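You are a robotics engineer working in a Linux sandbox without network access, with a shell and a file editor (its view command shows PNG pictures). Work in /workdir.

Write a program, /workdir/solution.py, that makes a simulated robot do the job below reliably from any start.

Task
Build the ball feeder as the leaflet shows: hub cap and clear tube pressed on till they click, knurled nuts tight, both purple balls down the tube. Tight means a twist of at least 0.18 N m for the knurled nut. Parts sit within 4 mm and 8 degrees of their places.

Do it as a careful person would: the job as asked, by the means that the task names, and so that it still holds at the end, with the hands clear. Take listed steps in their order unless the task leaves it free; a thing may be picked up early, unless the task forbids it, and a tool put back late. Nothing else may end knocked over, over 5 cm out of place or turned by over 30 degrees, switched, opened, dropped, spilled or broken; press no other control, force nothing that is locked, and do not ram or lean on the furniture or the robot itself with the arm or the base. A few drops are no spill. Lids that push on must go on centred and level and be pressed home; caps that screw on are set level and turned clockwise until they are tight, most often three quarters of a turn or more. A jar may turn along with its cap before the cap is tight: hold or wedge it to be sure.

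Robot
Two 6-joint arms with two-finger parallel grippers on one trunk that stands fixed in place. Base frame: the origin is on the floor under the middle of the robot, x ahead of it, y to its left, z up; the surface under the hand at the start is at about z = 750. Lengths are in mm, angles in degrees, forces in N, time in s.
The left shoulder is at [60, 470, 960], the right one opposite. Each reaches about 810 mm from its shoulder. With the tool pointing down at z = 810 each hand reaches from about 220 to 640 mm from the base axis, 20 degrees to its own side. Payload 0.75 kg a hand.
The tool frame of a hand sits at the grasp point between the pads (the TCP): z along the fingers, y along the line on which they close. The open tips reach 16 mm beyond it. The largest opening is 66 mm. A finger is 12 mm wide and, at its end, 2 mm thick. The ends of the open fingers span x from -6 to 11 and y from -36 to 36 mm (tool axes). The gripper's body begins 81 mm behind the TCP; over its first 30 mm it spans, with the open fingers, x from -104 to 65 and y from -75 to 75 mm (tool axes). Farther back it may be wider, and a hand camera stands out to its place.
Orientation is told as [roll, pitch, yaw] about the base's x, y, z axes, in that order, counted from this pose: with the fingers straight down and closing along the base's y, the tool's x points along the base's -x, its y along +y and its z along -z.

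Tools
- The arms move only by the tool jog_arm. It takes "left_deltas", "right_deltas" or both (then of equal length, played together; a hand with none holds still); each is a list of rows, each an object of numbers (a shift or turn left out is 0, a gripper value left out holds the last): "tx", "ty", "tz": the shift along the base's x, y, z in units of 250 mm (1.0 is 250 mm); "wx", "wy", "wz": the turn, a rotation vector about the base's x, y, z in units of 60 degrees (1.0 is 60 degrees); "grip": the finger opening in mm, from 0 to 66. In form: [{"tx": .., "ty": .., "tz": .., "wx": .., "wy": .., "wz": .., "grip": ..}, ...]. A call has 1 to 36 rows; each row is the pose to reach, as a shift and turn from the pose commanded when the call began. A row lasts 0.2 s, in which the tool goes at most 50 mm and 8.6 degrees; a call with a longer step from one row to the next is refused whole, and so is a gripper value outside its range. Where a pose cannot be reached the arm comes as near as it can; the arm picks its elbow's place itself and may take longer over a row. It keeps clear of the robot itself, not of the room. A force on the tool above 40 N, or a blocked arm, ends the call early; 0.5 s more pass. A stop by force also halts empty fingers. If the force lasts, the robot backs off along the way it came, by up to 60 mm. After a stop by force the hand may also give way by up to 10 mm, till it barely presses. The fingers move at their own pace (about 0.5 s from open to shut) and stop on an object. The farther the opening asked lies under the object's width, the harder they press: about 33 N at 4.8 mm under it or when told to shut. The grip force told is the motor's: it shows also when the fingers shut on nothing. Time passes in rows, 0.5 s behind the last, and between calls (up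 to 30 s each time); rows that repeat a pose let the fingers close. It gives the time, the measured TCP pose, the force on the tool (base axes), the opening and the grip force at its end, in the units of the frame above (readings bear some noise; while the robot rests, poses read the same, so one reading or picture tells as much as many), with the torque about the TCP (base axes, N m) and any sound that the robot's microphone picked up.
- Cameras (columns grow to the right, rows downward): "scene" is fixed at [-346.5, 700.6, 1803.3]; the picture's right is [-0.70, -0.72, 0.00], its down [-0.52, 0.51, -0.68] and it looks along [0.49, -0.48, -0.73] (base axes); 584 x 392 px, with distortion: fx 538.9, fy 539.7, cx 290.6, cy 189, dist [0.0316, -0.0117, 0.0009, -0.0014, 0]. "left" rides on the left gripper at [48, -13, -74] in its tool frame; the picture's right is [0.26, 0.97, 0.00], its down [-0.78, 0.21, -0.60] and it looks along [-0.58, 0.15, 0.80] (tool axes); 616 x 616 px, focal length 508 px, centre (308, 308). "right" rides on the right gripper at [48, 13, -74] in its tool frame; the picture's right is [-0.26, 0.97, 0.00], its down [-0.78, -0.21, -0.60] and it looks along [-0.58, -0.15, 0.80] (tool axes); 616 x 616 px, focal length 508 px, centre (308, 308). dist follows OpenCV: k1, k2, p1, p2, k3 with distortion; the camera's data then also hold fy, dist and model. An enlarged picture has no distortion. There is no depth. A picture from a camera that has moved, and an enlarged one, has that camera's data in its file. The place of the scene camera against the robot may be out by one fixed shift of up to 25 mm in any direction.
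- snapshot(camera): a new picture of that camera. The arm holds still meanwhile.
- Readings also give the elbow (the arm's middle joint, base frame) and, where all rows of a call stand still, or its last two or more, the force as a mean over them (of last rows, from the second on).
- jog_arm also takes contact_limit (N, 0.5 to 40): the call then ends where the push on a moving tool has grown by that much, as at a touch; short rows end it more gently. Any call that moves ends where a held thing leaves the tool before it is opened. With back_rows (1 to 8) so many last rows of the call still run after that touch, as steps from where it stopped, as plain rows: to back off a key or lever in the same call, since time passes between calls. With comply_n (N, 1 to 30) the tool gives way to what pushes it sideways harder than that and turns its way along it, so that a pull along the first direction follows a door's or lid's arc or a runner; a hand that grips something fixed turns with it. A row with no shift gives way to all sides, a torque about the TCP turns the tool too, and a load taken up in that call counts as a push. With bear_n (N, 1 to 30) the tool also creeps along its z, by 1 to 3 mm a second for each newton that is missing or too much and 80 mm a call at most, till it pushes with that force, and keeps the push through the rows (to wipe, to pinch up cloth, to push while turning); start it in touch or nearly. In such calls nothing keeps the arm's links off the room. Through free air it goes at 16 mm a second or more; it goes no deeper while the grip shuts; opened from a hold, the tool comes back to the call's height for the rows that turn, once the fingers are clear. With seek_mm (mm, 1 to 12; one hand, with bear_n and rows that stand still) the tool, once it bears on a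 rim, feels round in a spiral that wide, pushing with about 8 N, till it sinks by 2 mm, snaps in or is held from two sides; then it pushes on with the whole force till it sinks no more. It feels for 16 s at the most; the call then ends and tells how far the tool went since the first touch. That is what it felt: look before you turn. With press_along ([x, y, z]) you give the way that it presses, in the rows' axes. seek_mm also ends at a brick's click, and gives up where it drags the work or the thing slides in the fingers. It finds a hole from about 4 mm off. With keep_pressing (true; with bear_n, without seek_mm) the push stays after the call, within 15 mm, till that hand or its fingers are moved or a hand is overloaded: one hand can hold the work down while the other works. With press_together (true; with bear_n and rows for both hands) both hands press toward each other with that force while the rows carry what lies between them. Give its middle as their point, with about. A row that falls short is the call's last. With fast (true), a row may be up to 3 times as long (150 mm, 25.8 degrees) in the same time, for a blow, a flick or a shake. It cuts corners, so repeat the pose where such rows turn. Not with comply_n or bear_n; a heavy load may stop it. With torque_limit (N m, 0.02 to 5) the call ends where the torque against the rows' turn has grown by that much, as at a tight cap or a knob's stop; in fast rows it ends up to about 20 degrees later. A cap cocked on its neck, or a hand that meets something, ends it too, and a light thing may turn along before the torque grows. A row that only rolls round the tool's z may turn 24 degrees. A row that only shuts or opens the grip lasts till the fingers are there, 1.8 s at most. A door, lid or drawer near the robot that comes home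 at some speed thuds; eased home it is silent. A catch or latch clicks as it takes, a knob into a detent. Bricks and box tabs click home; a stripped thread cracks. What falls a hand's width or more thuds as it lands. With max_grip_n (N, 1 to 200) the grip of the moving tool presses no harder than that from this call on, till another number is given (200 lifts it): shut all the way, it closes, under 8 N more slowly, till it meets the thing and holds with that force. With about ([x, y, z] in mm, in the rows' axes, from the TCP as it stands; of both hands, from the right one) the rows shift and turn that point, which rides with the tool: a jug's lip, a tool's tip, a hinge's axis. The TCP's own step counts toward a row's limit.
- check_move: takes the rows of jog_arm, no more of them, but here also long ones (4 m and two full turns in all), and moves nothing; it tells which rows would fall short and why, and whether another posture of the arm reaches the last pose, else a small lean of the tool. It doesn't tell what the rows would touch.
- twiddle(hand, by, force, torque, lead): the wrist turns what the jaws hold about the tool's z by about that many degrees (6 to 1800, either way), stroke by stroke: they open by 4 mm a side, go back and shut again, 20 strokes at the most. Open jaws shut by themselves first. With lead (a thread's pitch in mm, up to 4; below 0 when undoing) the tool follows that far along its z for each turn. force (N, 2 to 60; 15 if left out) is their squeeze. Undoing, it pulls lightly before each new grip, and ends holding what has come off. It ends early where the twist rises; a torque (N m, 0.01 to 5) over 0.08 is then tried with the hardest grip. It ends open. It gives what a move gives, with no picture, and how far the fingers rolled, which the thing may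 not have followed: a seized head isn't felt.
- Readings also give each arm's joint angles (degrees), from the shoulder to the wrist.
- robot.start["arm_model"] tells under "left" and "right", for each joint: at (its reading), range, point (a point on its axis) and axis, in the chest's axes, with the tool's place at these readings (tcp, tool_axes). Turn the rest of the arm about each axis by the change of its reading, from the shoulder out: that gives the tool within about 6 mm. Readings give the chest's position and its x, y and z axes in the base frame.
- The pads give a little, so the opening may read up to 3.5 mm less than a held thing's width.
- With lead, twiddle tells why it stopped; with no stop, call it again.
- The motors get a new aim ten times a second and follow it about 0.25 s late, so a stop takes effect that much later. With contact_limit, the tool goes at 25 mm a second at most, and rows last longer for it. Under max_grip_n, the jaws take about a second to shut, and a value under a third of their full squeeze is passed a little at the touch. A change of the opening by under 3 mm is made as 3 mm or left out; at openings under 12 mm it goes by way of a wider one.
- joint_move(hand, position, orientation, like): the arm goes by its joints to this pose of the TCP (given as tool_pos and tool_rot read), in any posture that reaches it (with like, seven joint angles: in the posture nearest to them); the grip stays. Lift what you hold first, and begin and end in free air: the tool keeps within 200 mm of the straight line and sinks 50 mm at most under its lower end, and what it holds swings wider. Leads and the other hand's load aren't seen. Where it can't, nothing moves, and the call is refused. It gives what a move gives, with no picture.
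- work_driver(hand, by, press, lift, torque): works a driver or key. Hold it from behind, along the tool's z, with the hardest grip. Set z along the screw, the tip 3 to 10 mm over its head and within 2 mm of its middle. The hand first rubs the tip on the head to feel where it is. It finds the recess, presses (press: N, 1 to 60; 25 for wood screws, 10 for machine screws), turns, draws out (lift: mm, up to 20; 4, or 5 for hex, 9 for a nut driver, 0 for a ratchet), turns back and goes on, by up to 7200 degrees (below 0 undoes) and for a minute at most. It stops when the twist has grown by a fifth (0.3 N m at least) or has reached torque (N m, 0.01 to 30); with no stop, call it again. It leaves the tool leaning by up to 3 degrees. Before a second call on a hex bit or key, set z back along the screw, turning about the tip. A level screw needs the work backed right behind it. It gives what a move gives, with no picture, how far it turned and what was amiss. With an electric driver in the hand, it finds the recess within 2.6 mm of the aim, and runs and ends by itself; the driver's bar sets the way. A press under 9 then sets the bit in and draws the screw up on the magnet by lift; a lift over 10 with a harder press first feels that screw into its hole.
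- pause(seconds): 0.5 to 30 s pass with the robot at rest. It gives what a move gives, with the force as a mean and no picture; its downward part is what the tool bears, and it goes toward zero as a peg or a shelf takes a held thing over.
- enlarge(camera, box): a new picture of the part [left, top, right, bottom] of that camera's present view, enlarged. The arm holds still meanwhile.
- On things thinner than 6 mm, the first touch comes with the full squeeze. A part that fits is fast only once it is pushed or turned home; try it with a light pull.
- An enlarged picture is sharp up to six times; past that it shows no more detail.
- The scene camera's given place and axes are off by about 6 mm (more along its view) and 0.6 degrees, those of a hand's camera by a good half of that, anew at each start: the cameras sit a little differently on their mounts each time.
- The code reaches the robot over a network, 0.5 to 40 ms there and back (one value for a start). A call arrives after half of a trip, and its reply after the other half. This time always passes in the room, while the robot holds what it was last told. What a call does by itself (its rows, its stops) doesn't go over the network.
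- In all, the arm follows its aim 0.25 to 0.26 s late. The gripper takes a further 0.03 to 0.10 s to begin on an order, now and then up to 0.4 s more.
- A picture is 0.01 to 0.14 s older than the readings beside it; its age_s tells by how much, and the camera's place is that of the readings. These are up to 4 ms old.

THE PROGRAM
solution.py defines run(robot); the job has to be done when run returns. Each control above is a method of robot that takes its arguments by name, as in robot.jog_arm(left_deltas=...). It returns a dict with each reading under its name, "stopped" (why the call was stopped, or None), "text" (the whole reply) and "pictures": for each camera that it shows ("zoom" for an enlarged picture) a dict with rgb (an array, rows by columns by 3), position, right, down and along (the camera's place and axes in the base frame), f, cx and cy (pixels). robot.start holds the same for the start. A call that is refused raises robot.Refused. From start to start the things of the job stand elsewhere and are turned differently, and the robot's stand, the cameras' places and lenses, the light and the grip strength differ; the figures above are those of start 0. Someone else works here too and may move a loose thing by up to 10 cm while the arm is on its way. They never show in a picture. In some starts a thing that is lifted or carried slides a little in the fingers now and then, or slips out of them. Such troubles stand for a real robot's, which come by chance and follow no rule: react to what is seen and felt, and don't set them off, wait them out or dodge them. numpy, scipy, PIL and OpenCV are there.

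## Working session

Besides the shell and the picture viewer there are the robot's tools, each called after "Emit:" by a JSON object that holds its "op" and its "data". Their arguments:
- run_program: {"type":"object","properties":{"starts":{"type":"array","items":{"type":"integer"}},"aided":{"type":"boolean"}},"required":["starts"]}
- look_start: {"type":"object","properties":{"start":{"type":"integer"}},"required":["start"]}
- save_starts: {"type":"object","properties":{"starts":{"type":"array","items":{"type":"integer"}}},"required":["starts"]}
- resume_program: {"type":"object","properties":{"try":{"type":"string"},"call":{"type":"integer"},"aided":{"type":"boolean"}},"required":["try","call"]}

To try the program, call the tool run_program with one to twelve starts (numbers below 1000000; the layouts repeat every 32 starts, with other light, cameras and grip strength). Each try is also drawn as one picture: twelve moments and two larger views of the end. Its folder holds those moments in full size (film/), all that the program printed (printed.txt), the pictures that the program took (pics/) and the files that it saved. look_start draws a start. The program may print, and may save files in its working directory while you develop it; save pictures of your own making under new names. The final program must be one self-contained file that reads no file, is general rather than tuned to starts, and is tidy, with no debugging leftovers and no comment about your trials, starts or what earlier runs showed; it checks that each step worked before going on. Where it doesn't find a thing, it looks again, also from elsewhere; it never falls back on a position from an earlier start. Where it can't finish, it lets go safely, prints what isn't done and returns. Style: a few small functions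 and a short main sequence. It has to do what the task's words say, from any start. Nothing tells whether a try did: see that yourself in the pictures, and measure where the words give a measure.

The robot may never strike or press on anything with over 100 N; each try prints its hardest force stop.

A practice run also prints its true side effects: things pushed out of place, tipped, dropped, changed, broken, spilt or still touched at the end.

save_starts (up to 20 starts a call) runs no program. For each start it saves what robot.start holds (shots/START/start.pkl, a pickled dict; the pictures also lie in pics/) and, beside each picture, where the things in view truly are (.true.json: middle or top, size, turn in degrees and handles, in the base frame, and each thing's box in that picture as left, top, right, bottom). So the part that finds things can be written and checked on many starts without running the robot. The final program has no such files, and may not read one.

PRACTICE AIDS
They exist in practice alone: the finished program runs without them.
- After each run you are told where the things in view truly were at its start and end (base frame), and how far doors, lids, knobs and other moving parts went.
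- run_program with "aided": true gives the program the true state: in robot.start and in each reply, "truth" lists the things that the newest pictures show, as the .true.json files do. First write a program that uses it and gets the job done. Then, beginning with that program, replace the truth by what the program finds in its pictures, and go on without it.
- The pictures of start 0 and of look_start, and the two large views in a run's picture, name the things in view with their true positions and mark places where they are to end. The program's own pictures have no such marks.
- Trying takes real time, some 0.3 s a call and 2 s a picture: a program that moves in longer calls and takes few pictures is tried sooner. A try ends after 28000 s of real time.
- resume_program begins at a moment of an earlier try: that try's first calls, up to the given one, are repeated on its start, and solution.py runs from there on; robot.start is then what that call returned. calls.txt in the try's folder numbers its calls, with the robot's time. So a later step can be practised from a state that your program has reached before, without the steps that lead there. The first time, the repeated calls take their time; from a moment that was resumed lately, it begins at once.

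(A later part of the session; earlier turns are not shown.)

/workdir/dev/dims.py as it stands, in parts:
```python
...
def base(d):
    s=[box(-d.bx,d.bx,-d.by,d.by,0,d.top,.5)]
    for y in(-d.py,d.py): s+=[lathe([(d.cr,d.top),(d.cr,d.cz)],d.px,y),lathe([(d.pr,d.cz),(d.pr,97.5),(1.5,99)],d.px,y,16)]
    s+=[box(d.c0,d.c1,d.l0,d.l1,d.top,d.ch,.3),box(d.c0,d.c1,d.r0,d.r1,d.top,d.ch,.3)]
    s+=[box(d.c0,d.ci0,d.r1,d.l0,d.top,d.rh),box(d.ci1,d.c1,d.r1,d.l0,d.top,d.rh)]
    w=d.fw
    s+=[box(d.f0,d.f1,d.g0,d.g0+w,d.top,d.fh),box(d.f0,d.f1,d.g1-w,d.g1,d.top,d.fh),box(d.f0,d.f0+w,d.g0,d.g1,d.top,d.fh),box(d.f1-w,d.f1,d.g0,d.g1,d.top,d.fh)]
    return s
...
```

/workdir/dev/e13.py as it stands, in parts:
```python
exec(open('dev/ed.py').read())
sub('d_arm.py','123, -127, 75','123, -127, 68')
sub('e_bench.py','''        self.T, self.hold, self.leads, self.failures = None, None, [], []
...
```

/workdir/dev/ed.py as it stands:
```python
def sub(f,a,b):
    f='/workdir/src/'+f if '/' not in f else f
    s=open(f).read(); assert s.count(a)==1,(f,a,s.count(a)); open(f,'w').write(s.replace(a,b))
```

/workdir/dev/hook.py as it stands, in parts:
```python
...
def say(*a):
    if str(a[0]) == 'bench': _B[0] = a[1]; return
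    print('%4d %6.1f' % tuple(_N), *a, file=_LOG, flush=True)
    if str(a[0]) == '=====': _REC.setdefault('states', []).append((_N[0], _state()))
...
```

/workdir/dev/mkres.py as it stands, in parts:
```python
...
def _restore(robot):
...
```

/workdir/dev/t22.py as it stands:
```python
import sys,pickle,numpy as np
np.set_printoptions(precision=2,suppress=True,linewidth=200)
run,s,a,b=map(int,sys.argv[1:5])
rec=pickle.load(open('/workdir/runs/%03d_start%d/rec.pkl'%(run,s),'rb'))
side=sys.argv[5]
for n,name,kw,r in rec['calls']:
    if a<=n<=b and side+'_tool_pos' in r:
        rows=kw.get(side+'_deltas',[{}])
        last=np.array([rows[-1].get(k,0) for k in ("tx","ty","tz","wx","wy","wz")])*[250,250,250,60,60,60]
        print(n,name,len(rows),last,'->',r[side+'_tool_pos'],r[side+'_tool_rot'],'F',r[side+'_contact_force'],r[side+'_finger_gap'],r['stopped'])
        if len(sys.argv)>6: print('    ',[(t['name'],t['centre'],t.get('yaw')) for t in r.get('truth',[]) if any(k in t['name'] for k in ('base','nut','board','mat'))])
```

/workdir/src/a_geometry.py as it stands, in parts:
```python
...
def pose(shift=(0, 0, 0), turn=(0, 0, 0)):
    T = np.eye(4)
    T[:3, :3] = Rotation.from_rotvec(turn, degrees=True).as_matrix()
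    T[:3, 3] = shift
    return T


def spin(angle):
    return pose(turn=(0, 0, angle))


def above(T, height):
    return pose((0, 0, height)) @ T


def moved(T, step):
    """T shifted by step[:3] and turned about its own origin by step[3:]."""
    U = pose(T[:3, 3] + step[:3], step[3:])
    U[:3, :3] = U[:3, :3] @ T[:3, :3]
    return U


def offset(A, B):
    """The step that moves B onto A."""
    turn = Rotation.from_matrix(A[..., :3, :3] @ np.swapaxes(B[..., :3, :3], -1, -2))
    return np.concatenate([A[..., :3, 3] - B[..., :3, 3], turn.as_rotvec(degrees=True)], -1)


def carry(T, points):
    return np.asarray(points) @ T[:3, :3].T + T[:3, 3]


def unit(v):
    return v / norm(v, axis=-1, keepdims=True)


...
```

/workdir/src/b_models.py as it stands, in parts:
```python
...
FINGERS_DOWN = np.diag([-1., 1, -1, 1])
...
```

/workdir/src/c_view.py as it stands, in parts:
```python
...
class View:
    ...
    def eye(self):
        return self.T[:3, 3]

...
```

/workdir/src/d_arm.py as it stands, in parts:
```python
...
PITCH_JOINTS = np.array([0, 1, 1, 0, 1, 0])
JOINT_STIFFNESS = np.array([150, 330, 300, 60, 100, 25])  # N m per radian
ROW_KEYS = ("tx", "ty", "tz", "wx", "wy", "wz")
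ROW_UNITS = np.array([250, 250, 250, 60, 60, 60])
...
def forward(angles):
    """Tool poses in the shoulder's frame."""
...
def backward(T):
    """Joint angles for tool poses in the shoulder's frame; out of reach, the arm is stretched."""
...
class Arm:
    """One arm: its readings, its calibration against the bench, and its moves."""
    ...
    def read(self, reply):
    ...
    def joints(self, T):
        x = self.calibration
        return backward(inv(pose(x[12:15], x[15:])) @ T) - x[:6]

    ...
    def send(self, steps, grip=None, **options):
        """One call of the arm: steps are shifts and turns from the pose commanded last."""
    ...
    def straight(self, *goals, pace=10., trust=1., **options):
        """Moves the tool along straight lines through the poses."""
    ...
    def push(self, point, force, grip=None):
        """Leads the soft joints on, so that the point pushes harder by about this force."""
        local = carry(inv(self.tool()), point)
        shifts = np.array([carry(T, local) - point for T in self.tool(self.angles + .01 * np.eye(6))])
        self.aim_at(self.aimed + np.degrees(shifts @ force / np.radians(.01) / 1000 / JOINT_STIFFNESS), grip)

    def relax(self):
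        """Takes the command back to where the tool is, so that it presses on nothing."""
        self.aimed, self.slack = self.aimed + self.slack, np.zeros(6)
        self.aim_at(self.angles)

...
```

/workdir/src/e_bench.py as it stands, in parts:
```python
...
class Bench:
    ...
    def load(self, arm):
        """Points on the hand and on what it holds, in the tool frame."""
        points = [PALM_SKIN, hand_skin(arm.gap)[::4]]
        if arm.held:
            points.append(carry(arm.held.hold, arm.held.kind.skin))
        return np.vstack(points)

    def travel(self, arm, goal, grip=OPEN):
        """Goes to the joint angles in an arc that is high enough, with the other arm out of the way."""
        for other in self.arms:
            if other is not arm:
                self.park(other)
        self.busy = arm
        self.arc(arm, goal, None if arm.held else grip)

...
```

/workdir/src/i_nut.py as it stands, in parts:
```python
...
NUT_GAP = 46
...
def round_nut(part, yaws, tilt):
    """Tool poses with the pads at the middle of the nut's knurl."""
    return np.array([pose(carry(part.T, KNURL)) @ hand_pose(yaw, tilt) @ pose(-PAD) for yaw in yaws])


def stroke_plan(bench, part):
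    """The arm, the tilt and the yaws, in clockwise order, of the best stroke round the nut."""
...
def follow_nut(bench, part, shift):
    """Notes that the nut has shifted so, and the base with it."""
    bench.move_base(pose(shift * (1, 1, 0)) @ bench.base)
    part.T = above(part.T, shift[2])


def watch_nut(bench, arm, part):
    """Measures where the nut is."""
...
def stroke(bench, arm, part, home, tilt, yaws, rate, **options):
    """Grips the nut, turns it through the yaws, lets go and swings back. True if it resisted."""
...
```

```bash
cd /workdir && cat > dev/t23.py <<'E'
# where in a stroke does the base move?  usage: run start
import sys,pickle,numpy as np,collections
np.set_printoptions(precision=2,suppress=True,linewidth=200)
run,s=map(int,sys.argv[1:3])
rec=pickle.load(open('/workdir/runs/%03d_start%d/rec.pkl'%(run,s),'rb'))
log=open('/workdir/runs/%03d_start%d/log.txt'%(run,s)).read().split('\n')
tags={}
t0=[int(l.split()[0]) for l in log if 'tighten' in l and '=====' in l]
for l in log:
    w=l.split()
    if len(w)>2 and w[0].isdigit() and w[2] in('gripped','drawn','turned','opened','line_up','nut'): tags[int(w[0])]=w[2]
last=None; tot=collections.defaultdict(lambda:np.zeros(4)); seq=[]
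for n,name,kw,r in rec['calls']:
    if n<t0[0] or 'truth' not in r: continue
    b=[t for t in r['truth'] if t['name']=='feeder base']
    if not b: continue
    p=np.r_[b[0]['centre'][:2],b[0]['yaw']]
    tag=tags.get(n) or ('draw1' if tags.get(n+1)=='drawn' else 'other')
    if tag=='turned': tag+=' comply' if 'comply_n' in kw else ' slow'; tag+=' stop' if r['stopped'] else ''
    if last is not None:
        tot[tag]+=np.r_[p-last,1]
        if tag.startswith('turned'): seq.append('%d:%d,%d%s'%(n,*(p-last)[:2],'s'*bool(r['stopped'])))
    last=p
for k,v in tot.items(): print(k,v)
print(' '.join(seq))
E
python3 dev/t23.py 21 6; python3 dev/t23.py 21 4;python3 dev/t23.py 21 5; grep -h "stroke " runs/021_start[45678]/log.txt
```

```text
other [ 0.  0. -1. 64.]
nut [ 0.  0.  0. 50.]
line_up [ 0.  0.  0. 58.]
gripped [ 4.  6. 10. 49.]
turned comply [ 44.  21. -29.  45.]
opened [-6. -1.  0. 49.]
draw1 [-18.  13.  10.  33.]
drawn [-3.  8.  5. 33.]
turned comply stop [ 2.  1. -1.  1.]
turned slow [3. 0. 0. 2.]
turned slow stop [0. 0. 1. 1.]
214:1,1 220:0,0 228:0,0 234:0,0 240:1,1 246:2,1 252:0,0 258:0,0 264:1,0 270:0,0 276:1,1 282:0,1 288:1,0 294:1,1 300:0,0 306:1,0 314:2,1 322:1,1 330:0,0 338:2,1 346:2,1 354:0,0 362:2,1 370:2,1 380:1,0 388:2,1 396:1,0 405:1,0 413:2,1 421:1,0 429:1,0 437:2,1 445:1,1 455:0,0 463:1,0 471:3,1 479:0,0 487:0,0 495:2,1 504:1,0 512:3,1 521:1,1 530:1,1 538:0,0 546:0,0 554:2,1s 563:1,0 571:2,0 581:0,0s
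other [ 0.  0.  0. 41.]
nut [ 0.  0.  0. 29.]
line_up [ 0.  0.  0. 39.]
gripped [ -3. -13.  -6.  28.]
turned comply [15. -7. 12. 24.]
opened [ 0.  0.  0. 28.]
draw1 [ 7.  1.  4. 24.]
drawn [-8. -2. -6. 24.]
turned comply stop [1. 0. 0. 1.]
turned slow [0. 1. 1. 2.]
turned slow stop [ 0. -1. -1.  1.]
165:0,0 171:0,0 177:0,0 183:0,0 193:2,-1 201:0,-1 209:0,0 217:0,0 225:0,0 234:1,0 243:1,0 251:0,0 259:0,0 268:1,0 277:1,0 287:1,0 295:2,-1 304:1,-1 312:0,0 320:0,0 328:0,0 337:1,-1 345:2,-1 353:2,-1 361:1,0s 369:0,0 378:0,1 387:0,-1s
other [ 0.  0.  0. 41.]
nut [ 0.  0.  0. 29.]
line_up [ 0.  0.  0. 32.]
gripped [-3. -7. -2. 28.]
turned comply [ 4.  0.  2. 24.]
opened [ 1.  0.  0. 28.]
turned comply stop [0. 1. 0. 1.]
turned slow [0. 0. 0. 2.]
turned slow stop [0. 0. 0. 1.]
137:0,0 143:0,1 149:0,0 155:0,0 161:0,0 167:0,0 173:0,0 179:0,0 185:1,-1 191:0,0 199:0,0 205:0,1 211:0,0 217:0,0 223:0,0 229:1,0 235:1,0 241:0,0 247:0,0 253:0,0 259:0,0 265:0,0 271:0,-1 277:1,0 283:0,1s 289:0,0 297:0,0 304:0,0s
 157  320.3 stroke 1.45 right tilt 25 yaws 90 0 sweep 90 [ 42.  50.  51.  23.  64. -55.  54.  53.  46. -19.  69.  60.]
 129  247.6 stroke 1.40 right tilt 20 yaws 90 0 sweep 90 [ 37.  53.  44.  19.  70. -55.  47.  51.  47. -14.  67.  53.]
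 207  413.1 stroke 2.33 left tilt 40 yaws 350 300 sweep 50 [-46.  54.  48.  27.  50. -55. -35.  50.  56. -28.  40.  36.]
 147  289.6 stroke 0.44 right tilt 0 yaws 180 10 sweep 170 [  46.   41.   64.    3.   75. -131.   46.   42.   62.    3.   76.   39.]
 140  288.0 stroke 0.44 left tilt 0 yaws 360 190 sweep 170 [-42.  35.  74.  -3.  71. -42. -43.  34.  76.  -3.  70. 128.]
```

```bash
cd /workdir && cat dev/off.py | head -40; cat > dev/t24.py <<'E'
# joint stiffness from plain calls: d(tau) against d(command - reading)
import sys,pickle,glob,numpy as np
ns={}
exec(''.join(open(f).read() for f in sorted(glob.glob('/workdir/src/*.py'))),ns); globals().update(ns)
np.set_printoptions(precision=2,suppress=True,linewidth=200)
def q_of(r,side):
    T=pose(np.array(r[side+'_tool_pos'])-(60,470*(1 if side=='left' else -1),960)); T[:3,:3]=Rotation.from_euler('xyz',r[side+'_tool_rot'],degrees=True).as_matrix(); return backward(T@FINGERS_DOWN)
def tau(r,side):
    q=q_of(r,side); J=offset(forward(q+.01*np.eye(6)),forward(q))/.01; J[:,:3]*=180/np.pi/1000
    return J@np.r_[r[side+'_contact_force'],r[side+'_ft_torque']]
for run,s,side in((21,6,'left'),(21,4,'right')):
    rec=pickle.load(open('/workdir/runs/%03d_start%d/rec.pkl'%(run,s),'rb'))
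    calls={n:(kw,r) for n,name,kw,r in rec['calls']}
    for l in open('/workdir/runs/%03d_start%d/log.txt'%(run,s)):
        if 'drawn' in l:
            n=int(l.split()[0])-1
            if n%3: continue
            kw,r=calls[n]; r0=calls[n-1][1]
            last=np.array([kw[side+'_deltas'][-1][k] for k in ROW_KEYS])*ROW_UNITS
            q0=q_of(r0,side); dq=backward(moved(forward(q0),last))-q_of(r,side)
            dt=tau(r,side)-tau(r0,side)
            print(n,dq,dt,(-dt/np.radians(dq)).round())
E
OMP_NUM_THREADS=1 python3 dev/t24.py
```

```text
# offline helpers: load src and recorded views
import glob,pickle,sys,json,time,os,re
sys.path.insert(0,'/workdir/dev')
exec(''.join(open(f).read() for f in sorted(glob.glob('/workdir/src/*.py'))))
from PIL import Image,ImageDraw
np.set_printoptions(precision=2,suppress=True,linewidth=220)
def say(*a): print(*a)
def rundir(run,s): return '/workdir/runs/%03d_start%d'%(run,s)
def load(run,s,pick=None):
    d=rundir(run,s); rec=pickle.load(open(d+'/rec.pkl','rb'))
    fs=[f for f in sorted(glob.glob(d+'/pics/*.png'),key=lambda f:int(os.path.basename(f).split('_')[0])) if not os.path.basename(f).startswith('000_')]
    out=[]; i=-1
    for k,r in enumerate(rec['views']):
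        i+=1
        while norm(np.array(json.load(open(fs[i][:-3]+'json'))['position'])-r['given'][:3,3])>.2: i+=1
        f=fs[i]
        if pick and not pick(k,r): continue
        g=r['given']; v=View(dict(rgb=np.array(Image.open(f).convert('RGB')),f=r['f'],cx=r['centre'][0]+.5,cy=r['centre'][1]+.5,position=g[:3,3],right=g[:3,0],down=g[:3,1],along=g[:3,2]),r['tone'])
        v.T=r['T']; v.fingers=[(FINGERS[k],T) for k,T in zip((-1,1),r['fingers'])]; v.rec=r; v.file=f; v.angles=r['angles']; out.append(v)
    if run==10:
        g,X=pickle.load(open('/workdir/tmp/bund.pkl','rb')); S=(0,1,2,4,6,7,9,10,11,12,14,15)
        for v in out:
            side=v.rec['side']; x=X[S.index(s)*2+(side=='right')]; tool=pose(x[12:15],x[15:])@forward(v.angles+x[:6]); v.T=tool@pose(x[6:9],x[9:12])@rec[side][2]; v.tool=tool
            v.fingers=[(FINGERS[k],inv(v.T)@tool@pose((0,k*v.rec['gap']/2,0))) for k in(-1,1)]
    return rec,out
def draw(v,items,scale=1,crop=None):
    im=Image.fromarray(v.rgb).resize(tuple(int(x*scale) for x in v.size),Image.BICUBIC); d=ImageDraw.Draw(im)
    for it in items:
        sh,T=it[:2]; col=it[2] if len(it)>2 else (255,0,255)
        uv=v.outline(sh,T)[1]
        for x,y in (uv+.5)*scale: d.point((x,y),fill=col); d.point((x+1,y),fill=col)
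    if crop is not None:
        c=(v.project(np.array(crop[0],float))+.5)*scale; h=crop[1]*scale; im=im.crop((c[0]-h,c[1]-h,c[0]+h,c[1]+h))
    return im
def sheet(ims,cols,size,out='/workdir/tmp/a.png',labels=None):
    S=Image.new('RGB',(cols*size,-(-len(ims)//cols)*size))
    for i,a in enumerate(ims):
        a=a.resize((size,size),Image.LANCZOS)
        if labels: ImageDraw.Draw(a).text((3,3),str(labels[i]),fill=(255,255,0))
        S.paste(a,(i%cols*size,i//cols*size))
312 [-1.19 -0.04 -0.14 -0.2   0.67 -0.05] [-0.03 -1.2  -3.43  0.34 -2.59 -0.06] [   -2. -1850. -1392.   101.   221.   -60.]
336 [-1.49  0.63 -0.35 -0.02 -0.41  0.26] [ 1.73  1.18  3.33 -0.17  2.69 -0.1 ] [  67. -108.  544. -450.  374.   21.]
360 [-2.04  2.23 -1.71 -0.17  0.35  0.43] [ 2.71  0.83  3.81 -0.2   3.39 -0.16] [  76.  -21.  128.  -67. -548.   22.]
378 [-2.21 -0.81  0.75  0.05 -1.13 -0.34] [ 2.44  1.35  1.81  0.03  1.37 -0.14] [  63.   95. -138.  -37.   69.  -24.]
411 [-2.86  2.21 -1.56 -0.06  0.4   0.09] [ 4.07  0.85  4.07  0.1   3.56 -0.14] [  81.  -22.  149.  100. -507.   87.]
435 [-2.94  1.01 -0.77 -0.66 -0.13  0.74] [ 3.65  0.99  2.33  0.3   2.15 -0.09] [ 71. -56. 173.  26. 945.   7.]
453 [-3.28  0.04 -0.94 -0.32 -0.18  0.16] [ 5.59  3.59  3.91  0.58  2.53 -0.01] [   98. -4840.   237.   105.   806.     5.]
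477 [-3.93 -0.16  0.38 -0.16 -0.36 -0.24] [ 5.33  0.65  0.29  0.93  0.43 -0.07] [ 78. 230. -43. 341.  67. -18.]
510 [-3.93  0.05 -0.63  0.03 -0.54 -0.25] [ 4.82  1.88  2.65  0.53  2.07 -0.01] [   70. -2080.   239.  -912.   220.    -3.]
519 [-4.38 -0.13 -0.71 -0.45  0.14  0.02] [ 5.28  3.24  3.13  0.53  1.9  -0.12] [  69. 1482.  253.   67. -770.  333.]
528 [-4.4   0.23 -1.23 -0.54  0.26  0.1 ] [ 5.52  2.22  2.74  0.57  2.03 -0.06] [  72. -551.  127.   61. -453.   30.]
552 [-4.44  2.1  -1.92 -0.8   0.68  0.42] [ 5.87  2.46  4.66  0.56  3.72 -0.03] [  76.  -67.  139.   40. -313.    4.]
561 [-4.44 -0.2  -0.26 -0.35 -0.82 -1.18] [5.01 1.   1.75 1.01 1.79 0.18] [ 65. 279. 383. 164. 124.   9.]
579 [-4.5   0.3  -1.15 -0.24 -0.21 -1.26] [5.33 1.07 1.91 0.93 1.85 0.17] [  68. -202.   95.  226.  514.    8.]
207 [ 0.27  1.88 -0.84  0.6  -0.38  0.17] [-0.36  1.67  4.36 -0.71  3.43  0.  ] [ 78. -51. 296.  67. 516.  -0.]
249 [ 0.95 -0.05  0.13  0.4   0.33 -0.19] [-0.96 -0.39 -0.51 -0.08 -0.34  0.03] [  58. -460.  221.   12.   60.   10.]
285 [ 1.34 -1.09  0.45  0.42 -0.7   0.04] [-1.48  3.08  1.41 -0.65 -0.19  0.  ] [  63.  162. -178.   88.  -16.   -4.]
318 [ 1.91  0.41 -0.64  0.72  0.28 -0.41] [-1.49  1.17  1.97 -0.56  1.28  0.07] [  45. -162.  176.   45. -263.    9.]
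351 [ 2.18 -0.23  0.6   0.59 -0.59 -0.37] [-3.47 -0.01 -0.74 -0.72 -0.7   0.09] [ 91.  -4.  70.  71. -68.  13.]
```

```bash
cd /workdir && grep -E "gripped|turned|opened| nut 0" runs/021_start6/log.txt | sed -n 1,40p | sed -e "s/{'comply_n': 2, 'torque_limit': 0.3}//" | cut -c1-150; echo; grep -E "gripped|turned|opened| nut 0" runs/021_start4/log.txt | sed -n 1,16p | sed -e "s/{'comply_n': 2, 'torque_limit': 0.3}//" | cut -c1-150;  for s in 4 5 6 7 8; do echo; grep -E "turned" runs/021_start$s/log.txt | tail -5 | cut -c1-170; done
```

```text
  34   44.9 search nut 0.82 [-36.6 108.1   0.2] 0 | 0.64 [-174.1  -27.6    0.4] 0 | 0.12 [  44.5 -359.6  -10.3] 0 |
  34   44.9 DRAG 12 nut 0
 173  354.7 search nut 0.80 [-36.8 108.2   0.4] 0 | 0.30 [  96.9 -276.9  -10.6] 0 | 0.28 [ -47.3 -363.5   -8.1] 0 |
 209  417.6    nut 0.66 [34.18 63.22 88.91] pad off [-1.01 -1.66 38.7 ]
 211  419.4    nut 0.70 [33.81 62.95 89.68] pad off [3.8  0.87 3.42]
 213  421.8    gripped 24.1 33.0 [ 3.5 -4.6  0.3] [ 0.01  0.1  -0.04] moved [-0.58  0.1  -0.25]
 214  423.8    turned   [ 1.48 -1.14 -0.78] [-6.3  3.4  7.3] [ 0.09 -0.16  0.07] about nut 0.09
 215  424.9    opened 46.1 [ 1.9   0.14 -6.83] [ 3.7 -2.5  0.6]
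 217  426.4    nut 0.67 [34.48 63.38 90.09] pad off [ 2.22 -0.26  4.23]
 219  429.0    gripped 24.8 32.9 [ 5.4 -5.5 -0.6] [ 0.   -0.05 -0.04] moved [-0.37  0.4   0.18]
 220  430.9    turned   [ 0.32 -0.86 -1.07] [-8.6  6.5  7.1] [ 0.1  -0.14  0.03] about nut 0.05
 221  432.0    opened 45.7 [ 0.94  0.69 -5.88] [-5.3  2.5  0.5]
 223  433.5    nut 0.70 [35.83 63.41 89.3 ] pad off [5.41 1.2  6.53]
 227  443.3    gripped 24.8 32.6 [ 2.  -2.6  2.7] [0.06 0.12 0.  ] moved [-0.33  0.17 -0.17]
 228  445.2    turned   [ 0.21 -3.33 -1.9 ] [-0.7  0.5  6.9] [ 0.03 -0.23  0.04] about nut 0.04
 229  446.4    opened 46.1 [ -1.38  -1.04 -11.39] [-2.9  2.5  0.3]
 231  447.9    nut 0.67 [36.95 63.71 88.59] pad off [ 3.84 -0.38  4.97]
 233  450.6    gripped 24.5 33.3 [ 6.1 -6.1 -0.8] [-0.07 -0.07 -0.02] moved [-0.57 -0.33  0.3 ]
 234  452.6    turned   [-1.21 -3.43 -0.27] [-7.8  4.5  7.9] [ 0.11 -0.18  0.03] about nut 0.06
 235  453.7    opened 46.4 [ 3.24 -0.47 -4.3 ] [ 2.  -0.6 -0.1]
 237  455.2    nut 0.68 [35.94 64.02 88.77] pad off [ 5.72 -0.1   4.97]
 239  457.8    gripped 24.8 33.4 [ 2.6 -3.6  0.1] [ 0.04 -0.06 -0.01] moved [-0.42 -0.34 -0.02]
 240  459.8    turned   [ 1.19 -2.24 -0.07] [-8.2  6.5  6.2] [ 0.04 -0.17  0.05] about nut 0.08
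 241  460.9    opened 45.7 [ 2.64 -0.76 -4.54] [-0.2  0.7 -0.3]
 243  462.4    nut 0.67 [36.37 64.16 89.6 ] pad off [2.61 0.35 3.13]
 245  464.9    gripped 24.5 32.9 [ 2.  -3.3  0.4] [0.04 0.06 0.03] moved [-1.51  1.07  0.07]
 246  466.9    turned   [ 2.85  0.37 -0.53] [-7.4  4.8  5.8] [ 0.17 -0.22  0.05] about nut 0.08
 247  468.0    opened 46.4 [ 2.12  0.39 -5.24] [-4.2  2.7  0.3]
 249  469.6    nut 0.65 [38.13 65.69 89.61] pad off [1.34 0.64 4.23]
 251  472.6    gripped 24.5 33.1 [ 2.8 -1.4  0.3] [-0.11 -0.1  -0.06] moved [ 0.11  0.58 -0.3 ]
 252  474.7    turned   [ 1.08 -0.88 -1.09] [-6.3  4.6  6.6] [ 0.15 -0.18  0.06] about nut 0.08
 253  475.8    opened 46.4 [ 0.59 -0.46 -8.92] [-1.1  0.5  0.3]
 255  477.3    nut 0.67 [39.87 65.97 88.94] pad off [ 3.3  -0.4   6.55]
 257  480.3    gripped 24.8 32.9 [-1.7  0.2  5. ] [0.01 0.06 0.07] moved [-0.18  0.   -0.99]
 258  482.2    turned   [-0.25 -1.5  -1.29] [-5.8  3.1  7.9] [ 0.06 -0.18  0.03] about nut 0.05
 259  483.4    opened 45.7 [ -0.68  -0.93 -10.15] [-0.6  0.8 -0.2]
 261  484.9    nut 0.66 [40.4  65.8  88.39] pad off [ 4.94 -1.95  4.82]
 263  488.1    gripped 24.8 32.8 [ 5.8 -5.5  0.5] [-0.01 -0.05  0.01] moved [-0.16  0.1   0.19]
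 264  490.1    turned   [ 0.14 -2.98 -0.05] [-6.8  4.2  5.7] [ 0.17 -0.19  0.04] about nut 0.06
 265  491.2    opened 46.4 [ 0.77  0.05 -7.91] [-1.7  1.7  0.7]

  34   46.6 search nut 0.84 [-149.1  -46.9    0.8] 0 | 0.71 [ -32.5 -297.5    0.7] 0 |
 121  252.8 search nut 0.76 [ -32.5 -297.5   -0.5] 0 |
 159  324.6    nut 0.74 [ 32.56 -60.8   89.2 ] pad off [-2.44 -3.07 36.97]
 161  326.5    nut 0.74 [ 32.27 -60.25  88.83] pad off [5.46 0.3  8.89]
 164  332.8    gripped 24.5 32.6 [-1.2 -1.6  3.6] [-0.05  0.05  0.04] moved [-0.08 -0.1  -0.28]
 165  335.8    turned   [ 1.24 -1.13 -0.86] [-6.1 -8.6  8.8] [ 0.18 -0.01  0.02] about nut 0.04
 166  336.9    opened 46.5 [ 2.03 -0.35 -5.33] [-2.3 -2.  -0.3]
 168  338.7    nut 0.78 [ 32.26 -60.61  88.88] pad off [3.51 0.02 6.29]
 170  342.0    gripped 24.2 33.1 [-0.4  0.8  0.6] [ 0.13 -0.06 -0.05] moved [-1.37 -1.06 -0.66]
 171  344.9    turned   [ 0.8  -1.81 -1.19] [-6.2 -9.4  6.1] [0.26 0.06 0.05] about nut 0.07
 172  346.1    opened 46.2 [ 2.01 -0.65 -3.26] [-3.5 -5.9 -0.4]
 174  347.9    nut 0.78 [ 32.24 -61.69  88.5 ] pad off [ 2.01 -1.03  3.12]
 176  351.2    gripped 24.2 32.9 [2.1 1.2 0.3] [ 0.16 -0.04 -0.08] moved [-0.96 -1.02 -0.36]
 177  354.2    turned   [ 0.15 -1.32 -0.98] [-7.2 -8.3  6.4] [0.27 0.08 0.04] about nut 0.06
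 178  355.3    opened 46.2 [ 1.86  0.59 -2.43] [2.5 1.3 0.3]
 180  357.1    nut 0.75 [ 31.66 -61.99  88.24] pad off [ 0.39 -0.59  3.83]

 353  633.8    turned  {'comply_n': 2, 'torque_limit': 0.15} [ 2.22 -2.23  0.75] [-4.8 -6.1  5.2] [ 0.24 -0.12  0.14] about nut 0.16
 361  644.7    turned RESISTED {'comply_n': 2, 'torque_limit': 0.15} [ 0.83  0.4  -0.44] [-0.3  0.1 -0.1] [ 0.   -0.06 -0.13] about nut -0.13
 369  657.7    turned  {'torque_limit': 0.4} [ 1.27 -0.48  0.16] [-5.7 -6.4  7.6] [0.23 0.07 0.06] about nut 0.06
 378  674.7    turned  {'torque_limit': 0.4} [ 3.62  4.83 -1.93] [2.6 2.  8.2] [-0.08  0.21  0.22] about nut 0.22
 387  688.3    turned RESISTED {'torque_limit': 0.19} [-0.09 -0.26 -0.57] [-3.2 -2.5 -3.8] [ 0.14 -0.09 -0.16] about nut -0.17

 277  467.4    turned  {'comply_n': 2, 'torque_limit': 0.15} [ 0.61 -0.37 -1.11] [-7.8 -6.9  7. ] [ 0.19 -0.07  0.05] about nut 0.06
 283  475.0    turned RESISTED {'comply_n': 2, 'torque_limit': 0.15} [ 0.29 -0.38 -0.86] [-1.4 -1.9  0.1] [ 0.11 -0.15 -0.19] about nut -0.19
 289  485.9    turned  {'torque_limit': 0.4} [ 2.13  2.95 -3.21] [-0.6  0.2  9.8] [-0.03  0.19  0.08] about nut 0.08
 297  501.9    turned  {'torque_limit': 0.4} [ 2.03  2.53 -3.89] [1.  1.7 9.3] [0.06 0.24 0.11] about nut 0.11
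 304  512.0    turned RESISTED {'torque_limit': 0.19} [ 0.26 -0.14  0.18] [-5.6 -3.  -3.7] [ 0.13 -0.25 -0.13] about nut -0.14

 546  907.5    turned  {'comply_n': 2, 'torque_limit': 0.15} [ 1.06 -2.38 -0.78] [-9.2  6.   9.1] [ 0.1  -0.07  0.05] about nut 0.07
 554  920.0    turned RESISTED {'comply_n': 2, 'torque_limit': 0.15} [ 3.11 -0.51 -0.65] [0.4 0.9 2.4] [-0.07  0.12 -0.17] about nut -0.18
 563  939.2    turned  {'torque_limit': 0.4} [ 4.89 -2.75 -3.15] [ 2.9 -1.4  9.4] [0.08 0.11 0.05] about nut 0.05
 571  953.7    turned  {'torque_limit': 0.4} [ 3.12 -1.51  0.26] [-2.2  0.8 10.7] [0.02 0.11 0.11] about nut 0.11
 581  972.9    turned RESISTED {'torque_limit': 0.19} [0.38 1.22 0.32] [-1.9  1.7 -1.8] [-0.09 -0.16 -0.06] about nut -0.07

 228  453.7    turned  {'comply_n': 2, 'torque_limit': 0.15} [ 0.85 -0.08 -1.18] [-4.7 -5.8  8.7] [ 0.08 -0.09  0.16] about nut 0.14
 234  462.8    turned RESISTED {'comply_n': 2, 'torque_limit': 0.15} [ 1.81 -0.94 -1.22] [1.1 2.3 4.8] [-0.1   0.03 -0.16] about nut -0.17
 240  473.6    turned  {'torque_limit': 0.4} [ 1.34 -0.6  -4.79] [-1.9 -2.8  8.1] [-0.05  0.06  0.03] about nut 0.04
 246  484.2    turned  {'torque_limit': 0.4} [ 2.71 -1.09 -2.91] [-3.9 -6.1  8.4] [-0.14 -0.04  0.06] about nut 0.09
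 254  498.6    turned RESISTED {'torque_limit': 0.19} [ 1.01 -0.29 -0.85] [-3.  -3.3 -4.4] [ 0.17 -0.13 -0.02] about nut -0.00

 242  491.6    turned  {'torque_limit': 0.19} [ 1.12 -0.89 -4.26] [-3.   0.3  9.7] [0.12 0.01 0.05] about nut 0.05
 248  497.6    turned RESISTED {'comply_n': 2, 'torque_limit': 0.15} [-1.05  0.93  0.24] [-2.5  0.7 -0.7] [-0.11 -0.01 -0.13] about nut -0.13
 254  508.1    turned  {'torque_limit': 0.4} [ 1.84 -0.94 -4.49] [-1.5  2.7  9. ] [0.15 0.04 0.05] about nut 0.05
 261  520.7    turned  {'torque_limit': 0.4} [ 2.09 -1.62 -4.96] [-2.4  2.1  8.2] [ 0.08 -0.02  0.03] about nut 0.03
 267  529.1    turned RESISTED {'torque_limit': 0.19} [ 1.88 -0.3  -1.03] [-1.4  0.6  0.5] [-0.09 -0.03 -0.1 ] about nut -0.10
```

```bash
cd /workdir && cat > dev/t25.py <<'E'
# unwrapped turn of each nut against the base, from the truth
import sys,pickle,numpy as np
run=int(sys.argv[1])
for s in map(int,sys.argv[2:]):
    rec=pickle.load(open('/workdir/runs/%03d_start%d/rec.pkl'%(run,s),'rb'))
    tot={}; last={}; hist={}; base=None
    for n,name,kw,r in rec['calls']:
        tr=r.get('truth',[])
        b=[t for t in tr if t['name']=='feeder base']
        if b: base=b[0]
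        for t in tr:
            if 'nut' in t['name'] and 845<t['centre'][2]<857 and base:
                k=t['centre'][1]>base['centre'][1]
                y=t['yaw']-base['yaw']
                if k in last:
                    d=(last[k]-y+90)%360-90
                    tot[k]=tot.get(k,0)+d
                    if abs(d)>0.5: hist.setdefault(k,[]).append('%d%s:%d'%(n,'s'*bool(r['stopped']),tot[k]))
                last[k]=y; tt=t
    print(s,tot,{k:' '.join(h[-14:]) for k,h in hist.items()})
print(tt)
E
python3 dev/t25.py 21 4 5 6 7 8; ls runs | tr '\n' ' '; python3 dev/t25.py 18 1 10
```

```text
4 {False: 2228.0} {False: '344:1991 345:2080 347:2078 351:2080 352:2079 353:2170 354:2171 359:2173 361s:2198 366:2199 368:2198 369:2228 377:2229 387s:2228'}
5 {False: 2211.0} {False: '246:1611 247:1700 252:1701 253:1790 258:1791 259:1880 265:1970 271:2060 277:2149 278:2150 283s:2198 289:2206 290:2205 297:2211'}
6 {True: 2210.0} {True: '538:2111 543:2112 544:2108 546:2158 551:2157 552:2153 553:2152 554s:2185 560:2186 561:2183 563:2186 569:2182 571:2211 572:2210'}
7 {True: 2201.0} {True: '186:1008 191:1005 192:1171 198:1342 204:1513 209:1511 210:1676 216:1846 222:2013 228:2182 234s:2198 240:2199 245:2200 246:2201'}
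8 {True: 2195.0} {True: '209:1850 210:1851 215:2023 220:2025 221s:2176 227:2180 228:2181 229:2180 235:2183 242:2195 243:2194 253:2193 254:2194 267s:2195'}
{'name': 'knurled nut', 'centre': [426.0, 124.0, 848.0], 'size': [26.0, 26.0, 14.0], 'yaw': -141.0, 'tilt': 0, 'foot_top_z': [841.0, 855.0]}
002_start0 003_start0 004_start0 005_start0 005_start1 005_start2 005_start3 006_start0 007_start0 007_start5 007_start9 008_start0 008_start5 009_start10 009_start3 009_start6 010_start0 010_start1 010_start10 010_start11 010_start12 010_start14 010_start15 010_start2 010_start4 010_start6 010_start7 010_start9 011_start0 012_start0 012_start3 013_start0 013_start3 014_start0 014_start6 015_start0 016_start0 017_start0 018_start1 018_start10 018_start12 018_start14 018_start2 018_start6 019_start12 019_start14 019_start2 019_start6 020_start3 020_start4 020_start5 020_start6 020_start7 020_start8 021_start0 021_start4 021_start5 021_start6 021_start7 021_start8 1 {True: 2196.0, False: 31.0} {True: '654:1774 655:1885 662:1996 666:1998 667:2103 674s:2191 681:2192 682:2193 683:2194 687:2196 759:2197 766:2196 787:2197 793s:2196', False: '744:-1 745:268 749:267 750:536 755:446 760:356 766:355 767:265 774:175 781:85 788:-5 793s:14 799:26 804:31'}
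10 {True: 2189.0, False: 2194.0} {True: '607:2058 608:2108 615:2156 620s:2178 627:2187 634:2189 730:2190 737:2189 753:2190 758:2189 798:2190 804:2189 811:2190 817:2189', False: '791:1537 798:1628 805:1717 811:1808 817:1807 818:1898 824:1988 829:2076 834:2165 838:2166 839s:2179 845:2191 850:2192 851:2194'}
{'name': 'knurled nut', 'centre': [567.0, -159.0, 848.0], 'size': [26.0, 26.0, 14.0], 'yaw': -142.0, 'tilt': 0, 'foot_top_z': [841.0, 855.0]}
```

```bash
cd /workdir && grep -c crack runs/021_start*/log.txt; sed -n 566,600p runs/021_start6/log.txt | sed -e "s/jog_arm.*|//" | cut -c1-170; python3 dev/t22.py 21 6 560 582 left 1 | sed -e "s/('knurled nut', \[367.0, -70.0, 764.0\], 175.0), //" -e "s/, ('green.*//" | cut -c1-200 | grep -A1 -E "^(563|571|581|562|570|580)"
```

```text
runs/021_start0/log.txt:0
runs/021_start4/log.txt:0
runs/021_start5/log.txt:0
runs/021_start6/log.txt:0
runs/021_start7/log.txt:0
runs/021_start8/log.txt:0
 555  921.3    opened 46.4 [ 3.87  0.27 -0.26] [ 1.6 -0.8  0. ]
 557  922.6    look None
 557  922.6    nut 0.68 [ 67.72 105.81  83.45] pad off [1.49 4.3  7.29]
 558  924.2    line_up 3.05 [-0.83 -2.93  0.58] [-0.34 -0.08  0.09]
 559  928.4    line_up 0.97 [-0.9  -0.35  0.22] [ 0.55 -0.05 -0.01]
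 560  929.3    gripped 24.5 33.1 [-2.6  3.5  1.8] [-0.29 -0.01 -0.06] moved [ 0.11  0.82 -0.99]
 562  934.3    drawn [-33.54 -42.59   0.  ] [-1.14 -0.41  0.49  1.41 -0.01  4.27]
 563  939.2    by 30.0 pivot [ 0.65 -3.52 -0.56]
 563  939.2    turned  {'torque_limit': 0.4} [ 4.89 -2.75 -3.15] [ 2.9 -1.4  9.4] [0.08 0.11 0.05] about nut 0.05
 564  940.4    opened 46.1 [ 6.42 -1.3  -2.81] [ 2.7 -1.9  0.9]
 566  941.8    look None
 566  941.8    nut 0.69 [ 67.53 107.12  83.64] pad off [2.76 4.78 6.32]
 567  943.4    line_up 1.10 [0.98 0.5  3.68] [ 0.18 -0.12 -0.18]
 568  944.8    gripped 24.5 33.0 [ 6.6 -5.5 -0.7] [ 0.14 -0.05  0.11] moved [-0.12 -0.65  0.39]
 570  950.0    drawn [-33.34 -43.9    0.  ] [-1.01  0.18 -0.1   1.48 -0.39  3.97]
 571  953.7    by 29.9 pivot [ 0.7  -3.89 -0.62]
 571  953.7    turned  {'torque_limit': 0.4} [ 3.12 -1.51  0.26] [-2.2  0.8 10.7] [0.02 0.11 0.11] about nut 0.11
 572  954.9    opened 46.4 [ 5.   -1.11  1.21] [0.1 0.  0.4]
 574  956.2    look None
 574  956.2    nut 0.72 [ 66.56 107.09  83.39] pad off [6.04 2.06 8.22]
 575  958.0    line_up 2.84 [ 0.06 -2.84  2.91] [-0.1  -0.22  0.14]
 576  962.1    line_up 2.58 [-2.36 -1.03 -0.46] [ 0.31 -0.21 -0.42]
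 578  966.5    gripped 24.5 33.5 [-3.1  2.3  1.8] [-0.11  0.03  0.03] moved [0.22 0.2  0.14]
 580  971.5    drawn [-32.37 -43.87   0.  ] [-0.42 -1.07  0.14  1.35 -0.18  3.7 ]
 581  972.9      stopped in row 3 (left hand): the torque grew by the amount asked; the commanded pose is now the measured one
 581  972.9    by 1.9 pivot [ 0.62 -3.68 -0.56]
 581  972.9    turned RESISTED {'torque_limit': 0.19} [0.38 1.22 0.32] [-1.9  1.7 -1.8] [-0.09 -0.16 -0.06] about nut -0.07
 582  974.2    opened 46.4 [0.2  1.58 0.62] [-4.6  4.4  1.5]
 586  979.6    look [-1.18  2.17  0.3  -0.    0.08  0.13]
 588  982.4    look [-1.69  2.49  0.08  0.01 -0.04  0.06]
 588  982.4    base [-0.37  0.85 -0.16] at [33.8  44.45  0.17] met 0.29
 588  982.4    base [-7.51  4.83 -5.75] at [26.67 48.44 -5.42] met 0.74
 588  982.4    review 0.79 met 0.76 [-0.05  0.38 -6.25  0.69  2.18  0.17] [ 0.17  0.27 -6.4   0.    0.01  0.06]
 593  991.2 cpu 64.697905956
562 jog_arm 3 [32.26 42.31  8.81  1.13 -0.53  3.79] -> [608.0, 80.6, 855.3] [-3.3, -36.3, 0.9] F [-1.0, 1.3, -4.1] 24.5 None
     [('knurled nut', [605.0, 66.0, 848.0], 7.0), ('feeder base', [566.0, 8.0, 807.0], -96.0)
563 jog_arm 16 [  0.     0.     0.    -2.14  -1.42 -29.95] -> [615.5, 78.2, 857.0] [-6.7, -40.2, -26.8] F [2.9, -1.4, 9.4] 24.1 None
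     [('knurled nut', [605.0, 66.0, 848.0], 4.0), ('feeder base', [567.0, 8.0, 807.0], -96.0)
--
570 jog_arm 3 [32.26 43.97  8.83  0.89 -0.73  3.74] -> [606.1, 81.6, 852.8] [-3.1, -36.6, 0.7] F [5.3, -4.8, 0.6] 24.5 None
     [('knurled nut', [604.0, 67.0, 848.0], 8.0), ('feeder base', [566.0, 8.0, 807.0], -96.0)
571 jog_arm 16 [  0.     0.     0.    -2.14  -1.41 -29.97] -> [612.4, 82.3, 857.2] [-7.1, -40.0, -26.5] F [-2.2, 0.8, 10.7] 24.5 None
     [('knurled nut', [607.0, 67.0, 848.0], -21.0), ('feeder base', [568.0, 8.0, 808.0], -96.0)
--
580 jog_arm 3 [31.59 42.69  9.34  1.05 -0.54  3.38] -> [607.3, 80.8, 854.9] [-3.0, -36.7, 0.5] F [8.0, -6.2, 0.0] 24.5 None
     [('knurled nut', [605.0, 66.0, 848.0], -20.0), ('feeder base', [567.0, 8.0, 807.0], -96.0)
581 jog_arm 21 [  0.     0.     0.    -2.14  -1.41 -29.96] -> [607.6, 81.8, 855.2] [-3.9, -37.0, -0.7] F [-1.9, 1.7, -1.8] 24.5 stopped in row 3 (left hand): the torque grew by the amount asked; the c
     [('knurled nut', [604.0, 67.0, 848.0], -19.0), ('feeder base', [567.0, 8.0, 807.0], -95.0)
```

```bash
cd /workdir; cat dev/mkres.py; ls dev/x_*; cat dev/x_exp2.py | head -50; cat dev/build.py; grep -n "=====" runs/021_start6/log.txt; cat dev/x_nut*.py 2>/dev/null | head -30
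```

```text
# usage: mkres.py run start call  -> writes dev/state.py which gives _restore(robot)
import sys,pickle,base64,zlib
run,s,n=map(int,sys.argv[1:4]); rec=pickle.load(open('/workdir/runs/%03d_start%d/rec.pkl'%(run,s),'rb'))
st=[x for k,x in rec['states'] if k==n][-1]
open('/workdir/dev/state.py','w').write('''
import base64 as _b64, zlib as _zl
def _restore(robot):
    S = _pk.loads(_zl.decompress(_b64.b64decode(%r))); _N[0] = %d
    b = Bench.__new__(Bench); b.robot, b.parts, b.base, b.arms = robot, kit(), S['base'], []
    for p, v in zip(b.parts, S['parts']):
        if isinstance(v, dict): p.__dict__.update(v)
        else: p.T, p.hold, p.mounted = v
    for d in S['arms']:
        a = Arm.__new__(Arm); a.__dict__.update(d); a.robot = robot; a.reply = dict(text=''); a.held = None if d['held'] is None else b.parts[d['held']]; b.arms.append(a)
    b.__dict__.update(S.get('more', {})); b.busy = b.arms[S.get('busy', 0)]; say('bench', b)
    return b
'''%(base64.b64encode(zlib.compress(st)),n))
dev/x_body.py
dev/x_exp1.py
dev/x_exp2.py
dev/x_nut.py

def _probe(bench):
    rng = np.random.default_rng(0); out = []
    for k in range(700):
        arm = bench.arms[k % 2]
        while True:
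            r, az, z = rng.uniform(100, 300), rng.uniform(-75, 75), rng.uniform(-205, -20)
            T = spin(az) @ pose((r, 0, z)) @ hand_pose(rng.uniform(-180, 180), rng.uniform(-45, 45)); q = backward(T)
            if (q > JOINT_LOW).all() and (q < JOINT_HIGH).all() and -12 < deck_room(T) < 45: break
        P0 = forward(arm.angles); via = q.copy(); via[1:3] = (5, 95); via[4] = 80
        path = forward(np.vstack([np.linspace(arm.angles, via, 4)[1:], np.linspace(via, q, 4)[1:]]))
        rows = [dict(zip(ROW_KEYS, (s / ROW_UNITS).tolist())) for s in offset(path, P0)]
        try: text = bench.robot._r.check_move(**{arm.side + '_deltas': rows})['text']
        except Exception as e: text = 'ERR ' + str(e)
        out.append((arm.side, q, text))
    _pk.dump(out, open('probe.pkl', 'wb'))
def _run(robot):
    global DRAG
    bench = Bench(robot); say('bench', bench)
    if abs(robot.start['left_tool_pos'][0] - 318.6) + abs(robot.start['left_tool_pos'][1] - 153.1) < .2: return _probe(bench)
    explore(bench)
    k = int(robot.start['left_tool_pos'][0] * 10); P = bench.parts
    DRAG = 12 if k % 3 else 2; say('DRAG', DRAG, 'nut', k % 2)
    for p in (P[2], P[5], P[6 + k % 2]):
        if not install(bench, p): break
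    clear_hands(bench)
import sys,glob
# usage: build.py final | build.py [extra files...]
src=''.join(open(f).read() for f in sorted(glob.glob('/workdir/src/*.py')))
if sys.argv[1:]!=['final']:
    src+=''.join(open(f).read() for f in sys.argv[1:] if not f.startswith('+'))+open('/workdir/dev/hook.py').read()+''.join(open(f[1:]).read() for f in sys.argv[1:] if f.startswith('+'))
compile(src,'solution.py','exec'); open('/workdir/solution.py','w').write(src); print(len(src.split('\n')),'lines')
22:  34   44.9 ===== shelf
59:  70  146.8 ===== bridge
163: 168  344.8 ===== nut
203: 207  413.1 ===== tighten

def _truth(bench, arm):
    arm.picture(); say('   truth', [(t['name'][:6], t['centre'], t['yaw'], t['tilt']) for t in _REC['calls'][-1][3].get('truth', []) if any(k in t['name'] for k in ('nut', 'base', 'tube', 'purple'))])
def _seek(bench, arm, part, aside):
    way = hover(bench, arm, part)
    def tool(h, a=(0,0,0)): return pose(a) @ above(bench.seat(part) @ way, h) @ inv(part.hold)
    arm.straight(tool(part.entry + 13), pace=7); check_hold(arm, bench.look(arm))
    arm.straight(tool(part.entry + 6, aside), pace=5); line_up(arm, tool(part.entry + 4, aside), carry(part.hold, [(0,0,0)]), .6, 4); arm.aimed = arm.angles
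    say('   before seek', offset(arm.tool() @ part.hold, bench.seat(part) @ way)[:3])
    down = forward(arm.joints(above(arm.tool(), -5)))[:3, 3] - forward(arm.angles)[:3, 3]
    try: arm.send(np.zeros((3, 6)), bear_n=8, seek_mm=4, press_along=unit(down).tolist())
    except Trouble as t: say('trouble', t)
    say('   after seek', offset(arm.tool() @ part.hold, bench.seat(part) @ way)[:3], arm.force, arm.clicked)
    arm.aimed = arm.angles
    for _ in range(4):
        if arm.force[2] < 2: break
        arm.push(arm.tool()[:3, 3], arm.force * (.5, .5, 1)); arm.aimed = arm.angles; say('   unload', arm.force)
    say('   after unload', offset(arm.tool() @ part.hold, bench.seat(part) @ way)[:3], arm.force)
    _truth(bench, arm)
    if not arm.clicked: arm.straight(above(arm.tool(), 35))
def _run(robot):
    global stroke_plan
    bench = _restore(robot); P = bench.parts
    for a in bench.arms: a.clicked = False
    for p in P: p.leads = []
    for part in P[7:]:
        say('=====', part.name)
        arm = fetch(bench, part); arm.clicked = False
        if part.name != 'ball':
            _seek(bench, arm, part, (2, -1.5, 0))
```

```bash
cd /workdir && cp -r src src_ctx7 && cat > tmp/e1.py <<'E'
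exec(open('dev/ed.py').read())
sub('d_arm.py','JOINT_STIFFNESS = np.array([150, 330,','JOINT_STIFFNESS = np.array([80, 330,')
E
python3 tmp/e1.py; cat > dev/x_drift.py <<'E'

_OPT = {}
def turn(arm, middle, sweep, rate, **options):
    tool = arm.tool()
    axis = pose(carry(tool, middle))
    turns = np.linspace(0, sweep, int(sweep / rate) + 2)
    poses = forward(arm.joints(np.array([pose(np.multiply(_OPT.get('steer', (0,0,0)), a / sweep)) @ axis @ spin(-a) @ inv(axis) @ tool for a in turns])))
    swings = (poses[1:] - poses[0])[:, :3].reshape(-1, 4)
    pivot = middle - np.linalg.lstsq(swings[:, :3], swings @ np.r_[middle, 1], rcond=.1)[0]
    down = unit(offset(forward(arm.joints(above(tool, -5))), poses[0])[:3])
    if _OPT.get('nocomply'): options.pop('comply_n', None)
    rows = offset(poses[1:], poses[0]) * (0, 0, 0, 1, 1, 1)
    rows = np.vstack([np.zeros((_OPT.get('still', 0), 6)), rows])
    try:
        arm.send(rows, bear_n=_OPT.get('bear', 8), press_along=down.tolist(), about=(poses[0, :3, :3] @ pivot).tolist(), **options)
    except Resisted:
        return True
    finally:
        arm.aimed, arm.slack = arm.angles, np.zeros(6)
        say("   by %.1f" % offset(tool, arm.tool())[5], "pivot", pivot - middle)
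    return offset(tool, arm.tool())[5] < sweep - 12
def draw_back(bench, arm, part, home):
    if not _OPT.get('draw'): return
    way, before = np.array(_OPT['draw'], float), arm.tool()
    for _ in range(6):
        left = way - offset(arm.tool(), before)[:3] * (1, 1, 0)
        say('   draw left', left, arm.force, arm.torque, 'tool', offset(arm.tool(), before)[2:], [(t['centre'], t['yaw'], t['tilt']) for t in _REC['calls'][-1][3].get('truth', []) if 'base' in t['name']])
        if left @ unit(way) < 3: break
        arm.push(part.T[:3, 3], 4 * unit(left) + (0, 0, max(arm.force[2], 0) + 1))
    arm.relax()
    say("   drawn", way, offset(arm.tool(), before))
    follow_nut(bench, part, offset(arm.tool(), before)[:3] * (1, 1, 0))
_push = Arm.push
def _push2(arm, point, force, grip=None):
    if grip is not None: force = (0, 0, 1.3 * max(arm.force[2], 0))
    _push(arm, point, np.array(force, float), grip)
Arm.push = _push2
def _run(robot):
    bench = _restore(robot); part = bench.parts[6]
    arm, tilt, yaws = stroke_plan(bench, part)
    bench.travel(arm, arm.joints(round_nut(part, yaws, tilt)[0] @ pose((0, 0, -35))), NUT_GAP)
    watch_nut(bench, arm, part)
    arm.straight(above(round_nut(part, yaws, tilt)[0], 9))
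    home = part.T[:3, 3].copy()
    for n, opt in [(6, dict(still=5)), (6, dict(still=5, bear=14)), (6, dict(still=5, bear=14, nocomply=1)), (6, dict(steer=(-5, 0, 0))), (6, dict(steer=(-3, -6, 0), still=3)), (6, dict(bear=3)),
                   (1, dict(draw=(-10, -3, 0))), (1, dict(draw=(-6, -8, 0))), (1, dict(draw=(-10, 0, 0)))]:
        _OPT.clear(); _OPT.update(opt); say('BLOCK', opt)
        for _ in range(n):
            try: stroke(bench, arm, part, home, tilt, yaws, 8, comply_n=2, torque_limit=.3)
            except Trouble as t: say('TROUBLE', t); return
    watch_nut(bench, arm, part)
    arm.straight(above(arm.tool(), 40))
E
python3 dev/mkres.py 21 6 207 && python3 dev/build.py +dev/state.py +dev/x_drift.py
```

```text
2043 lines
```

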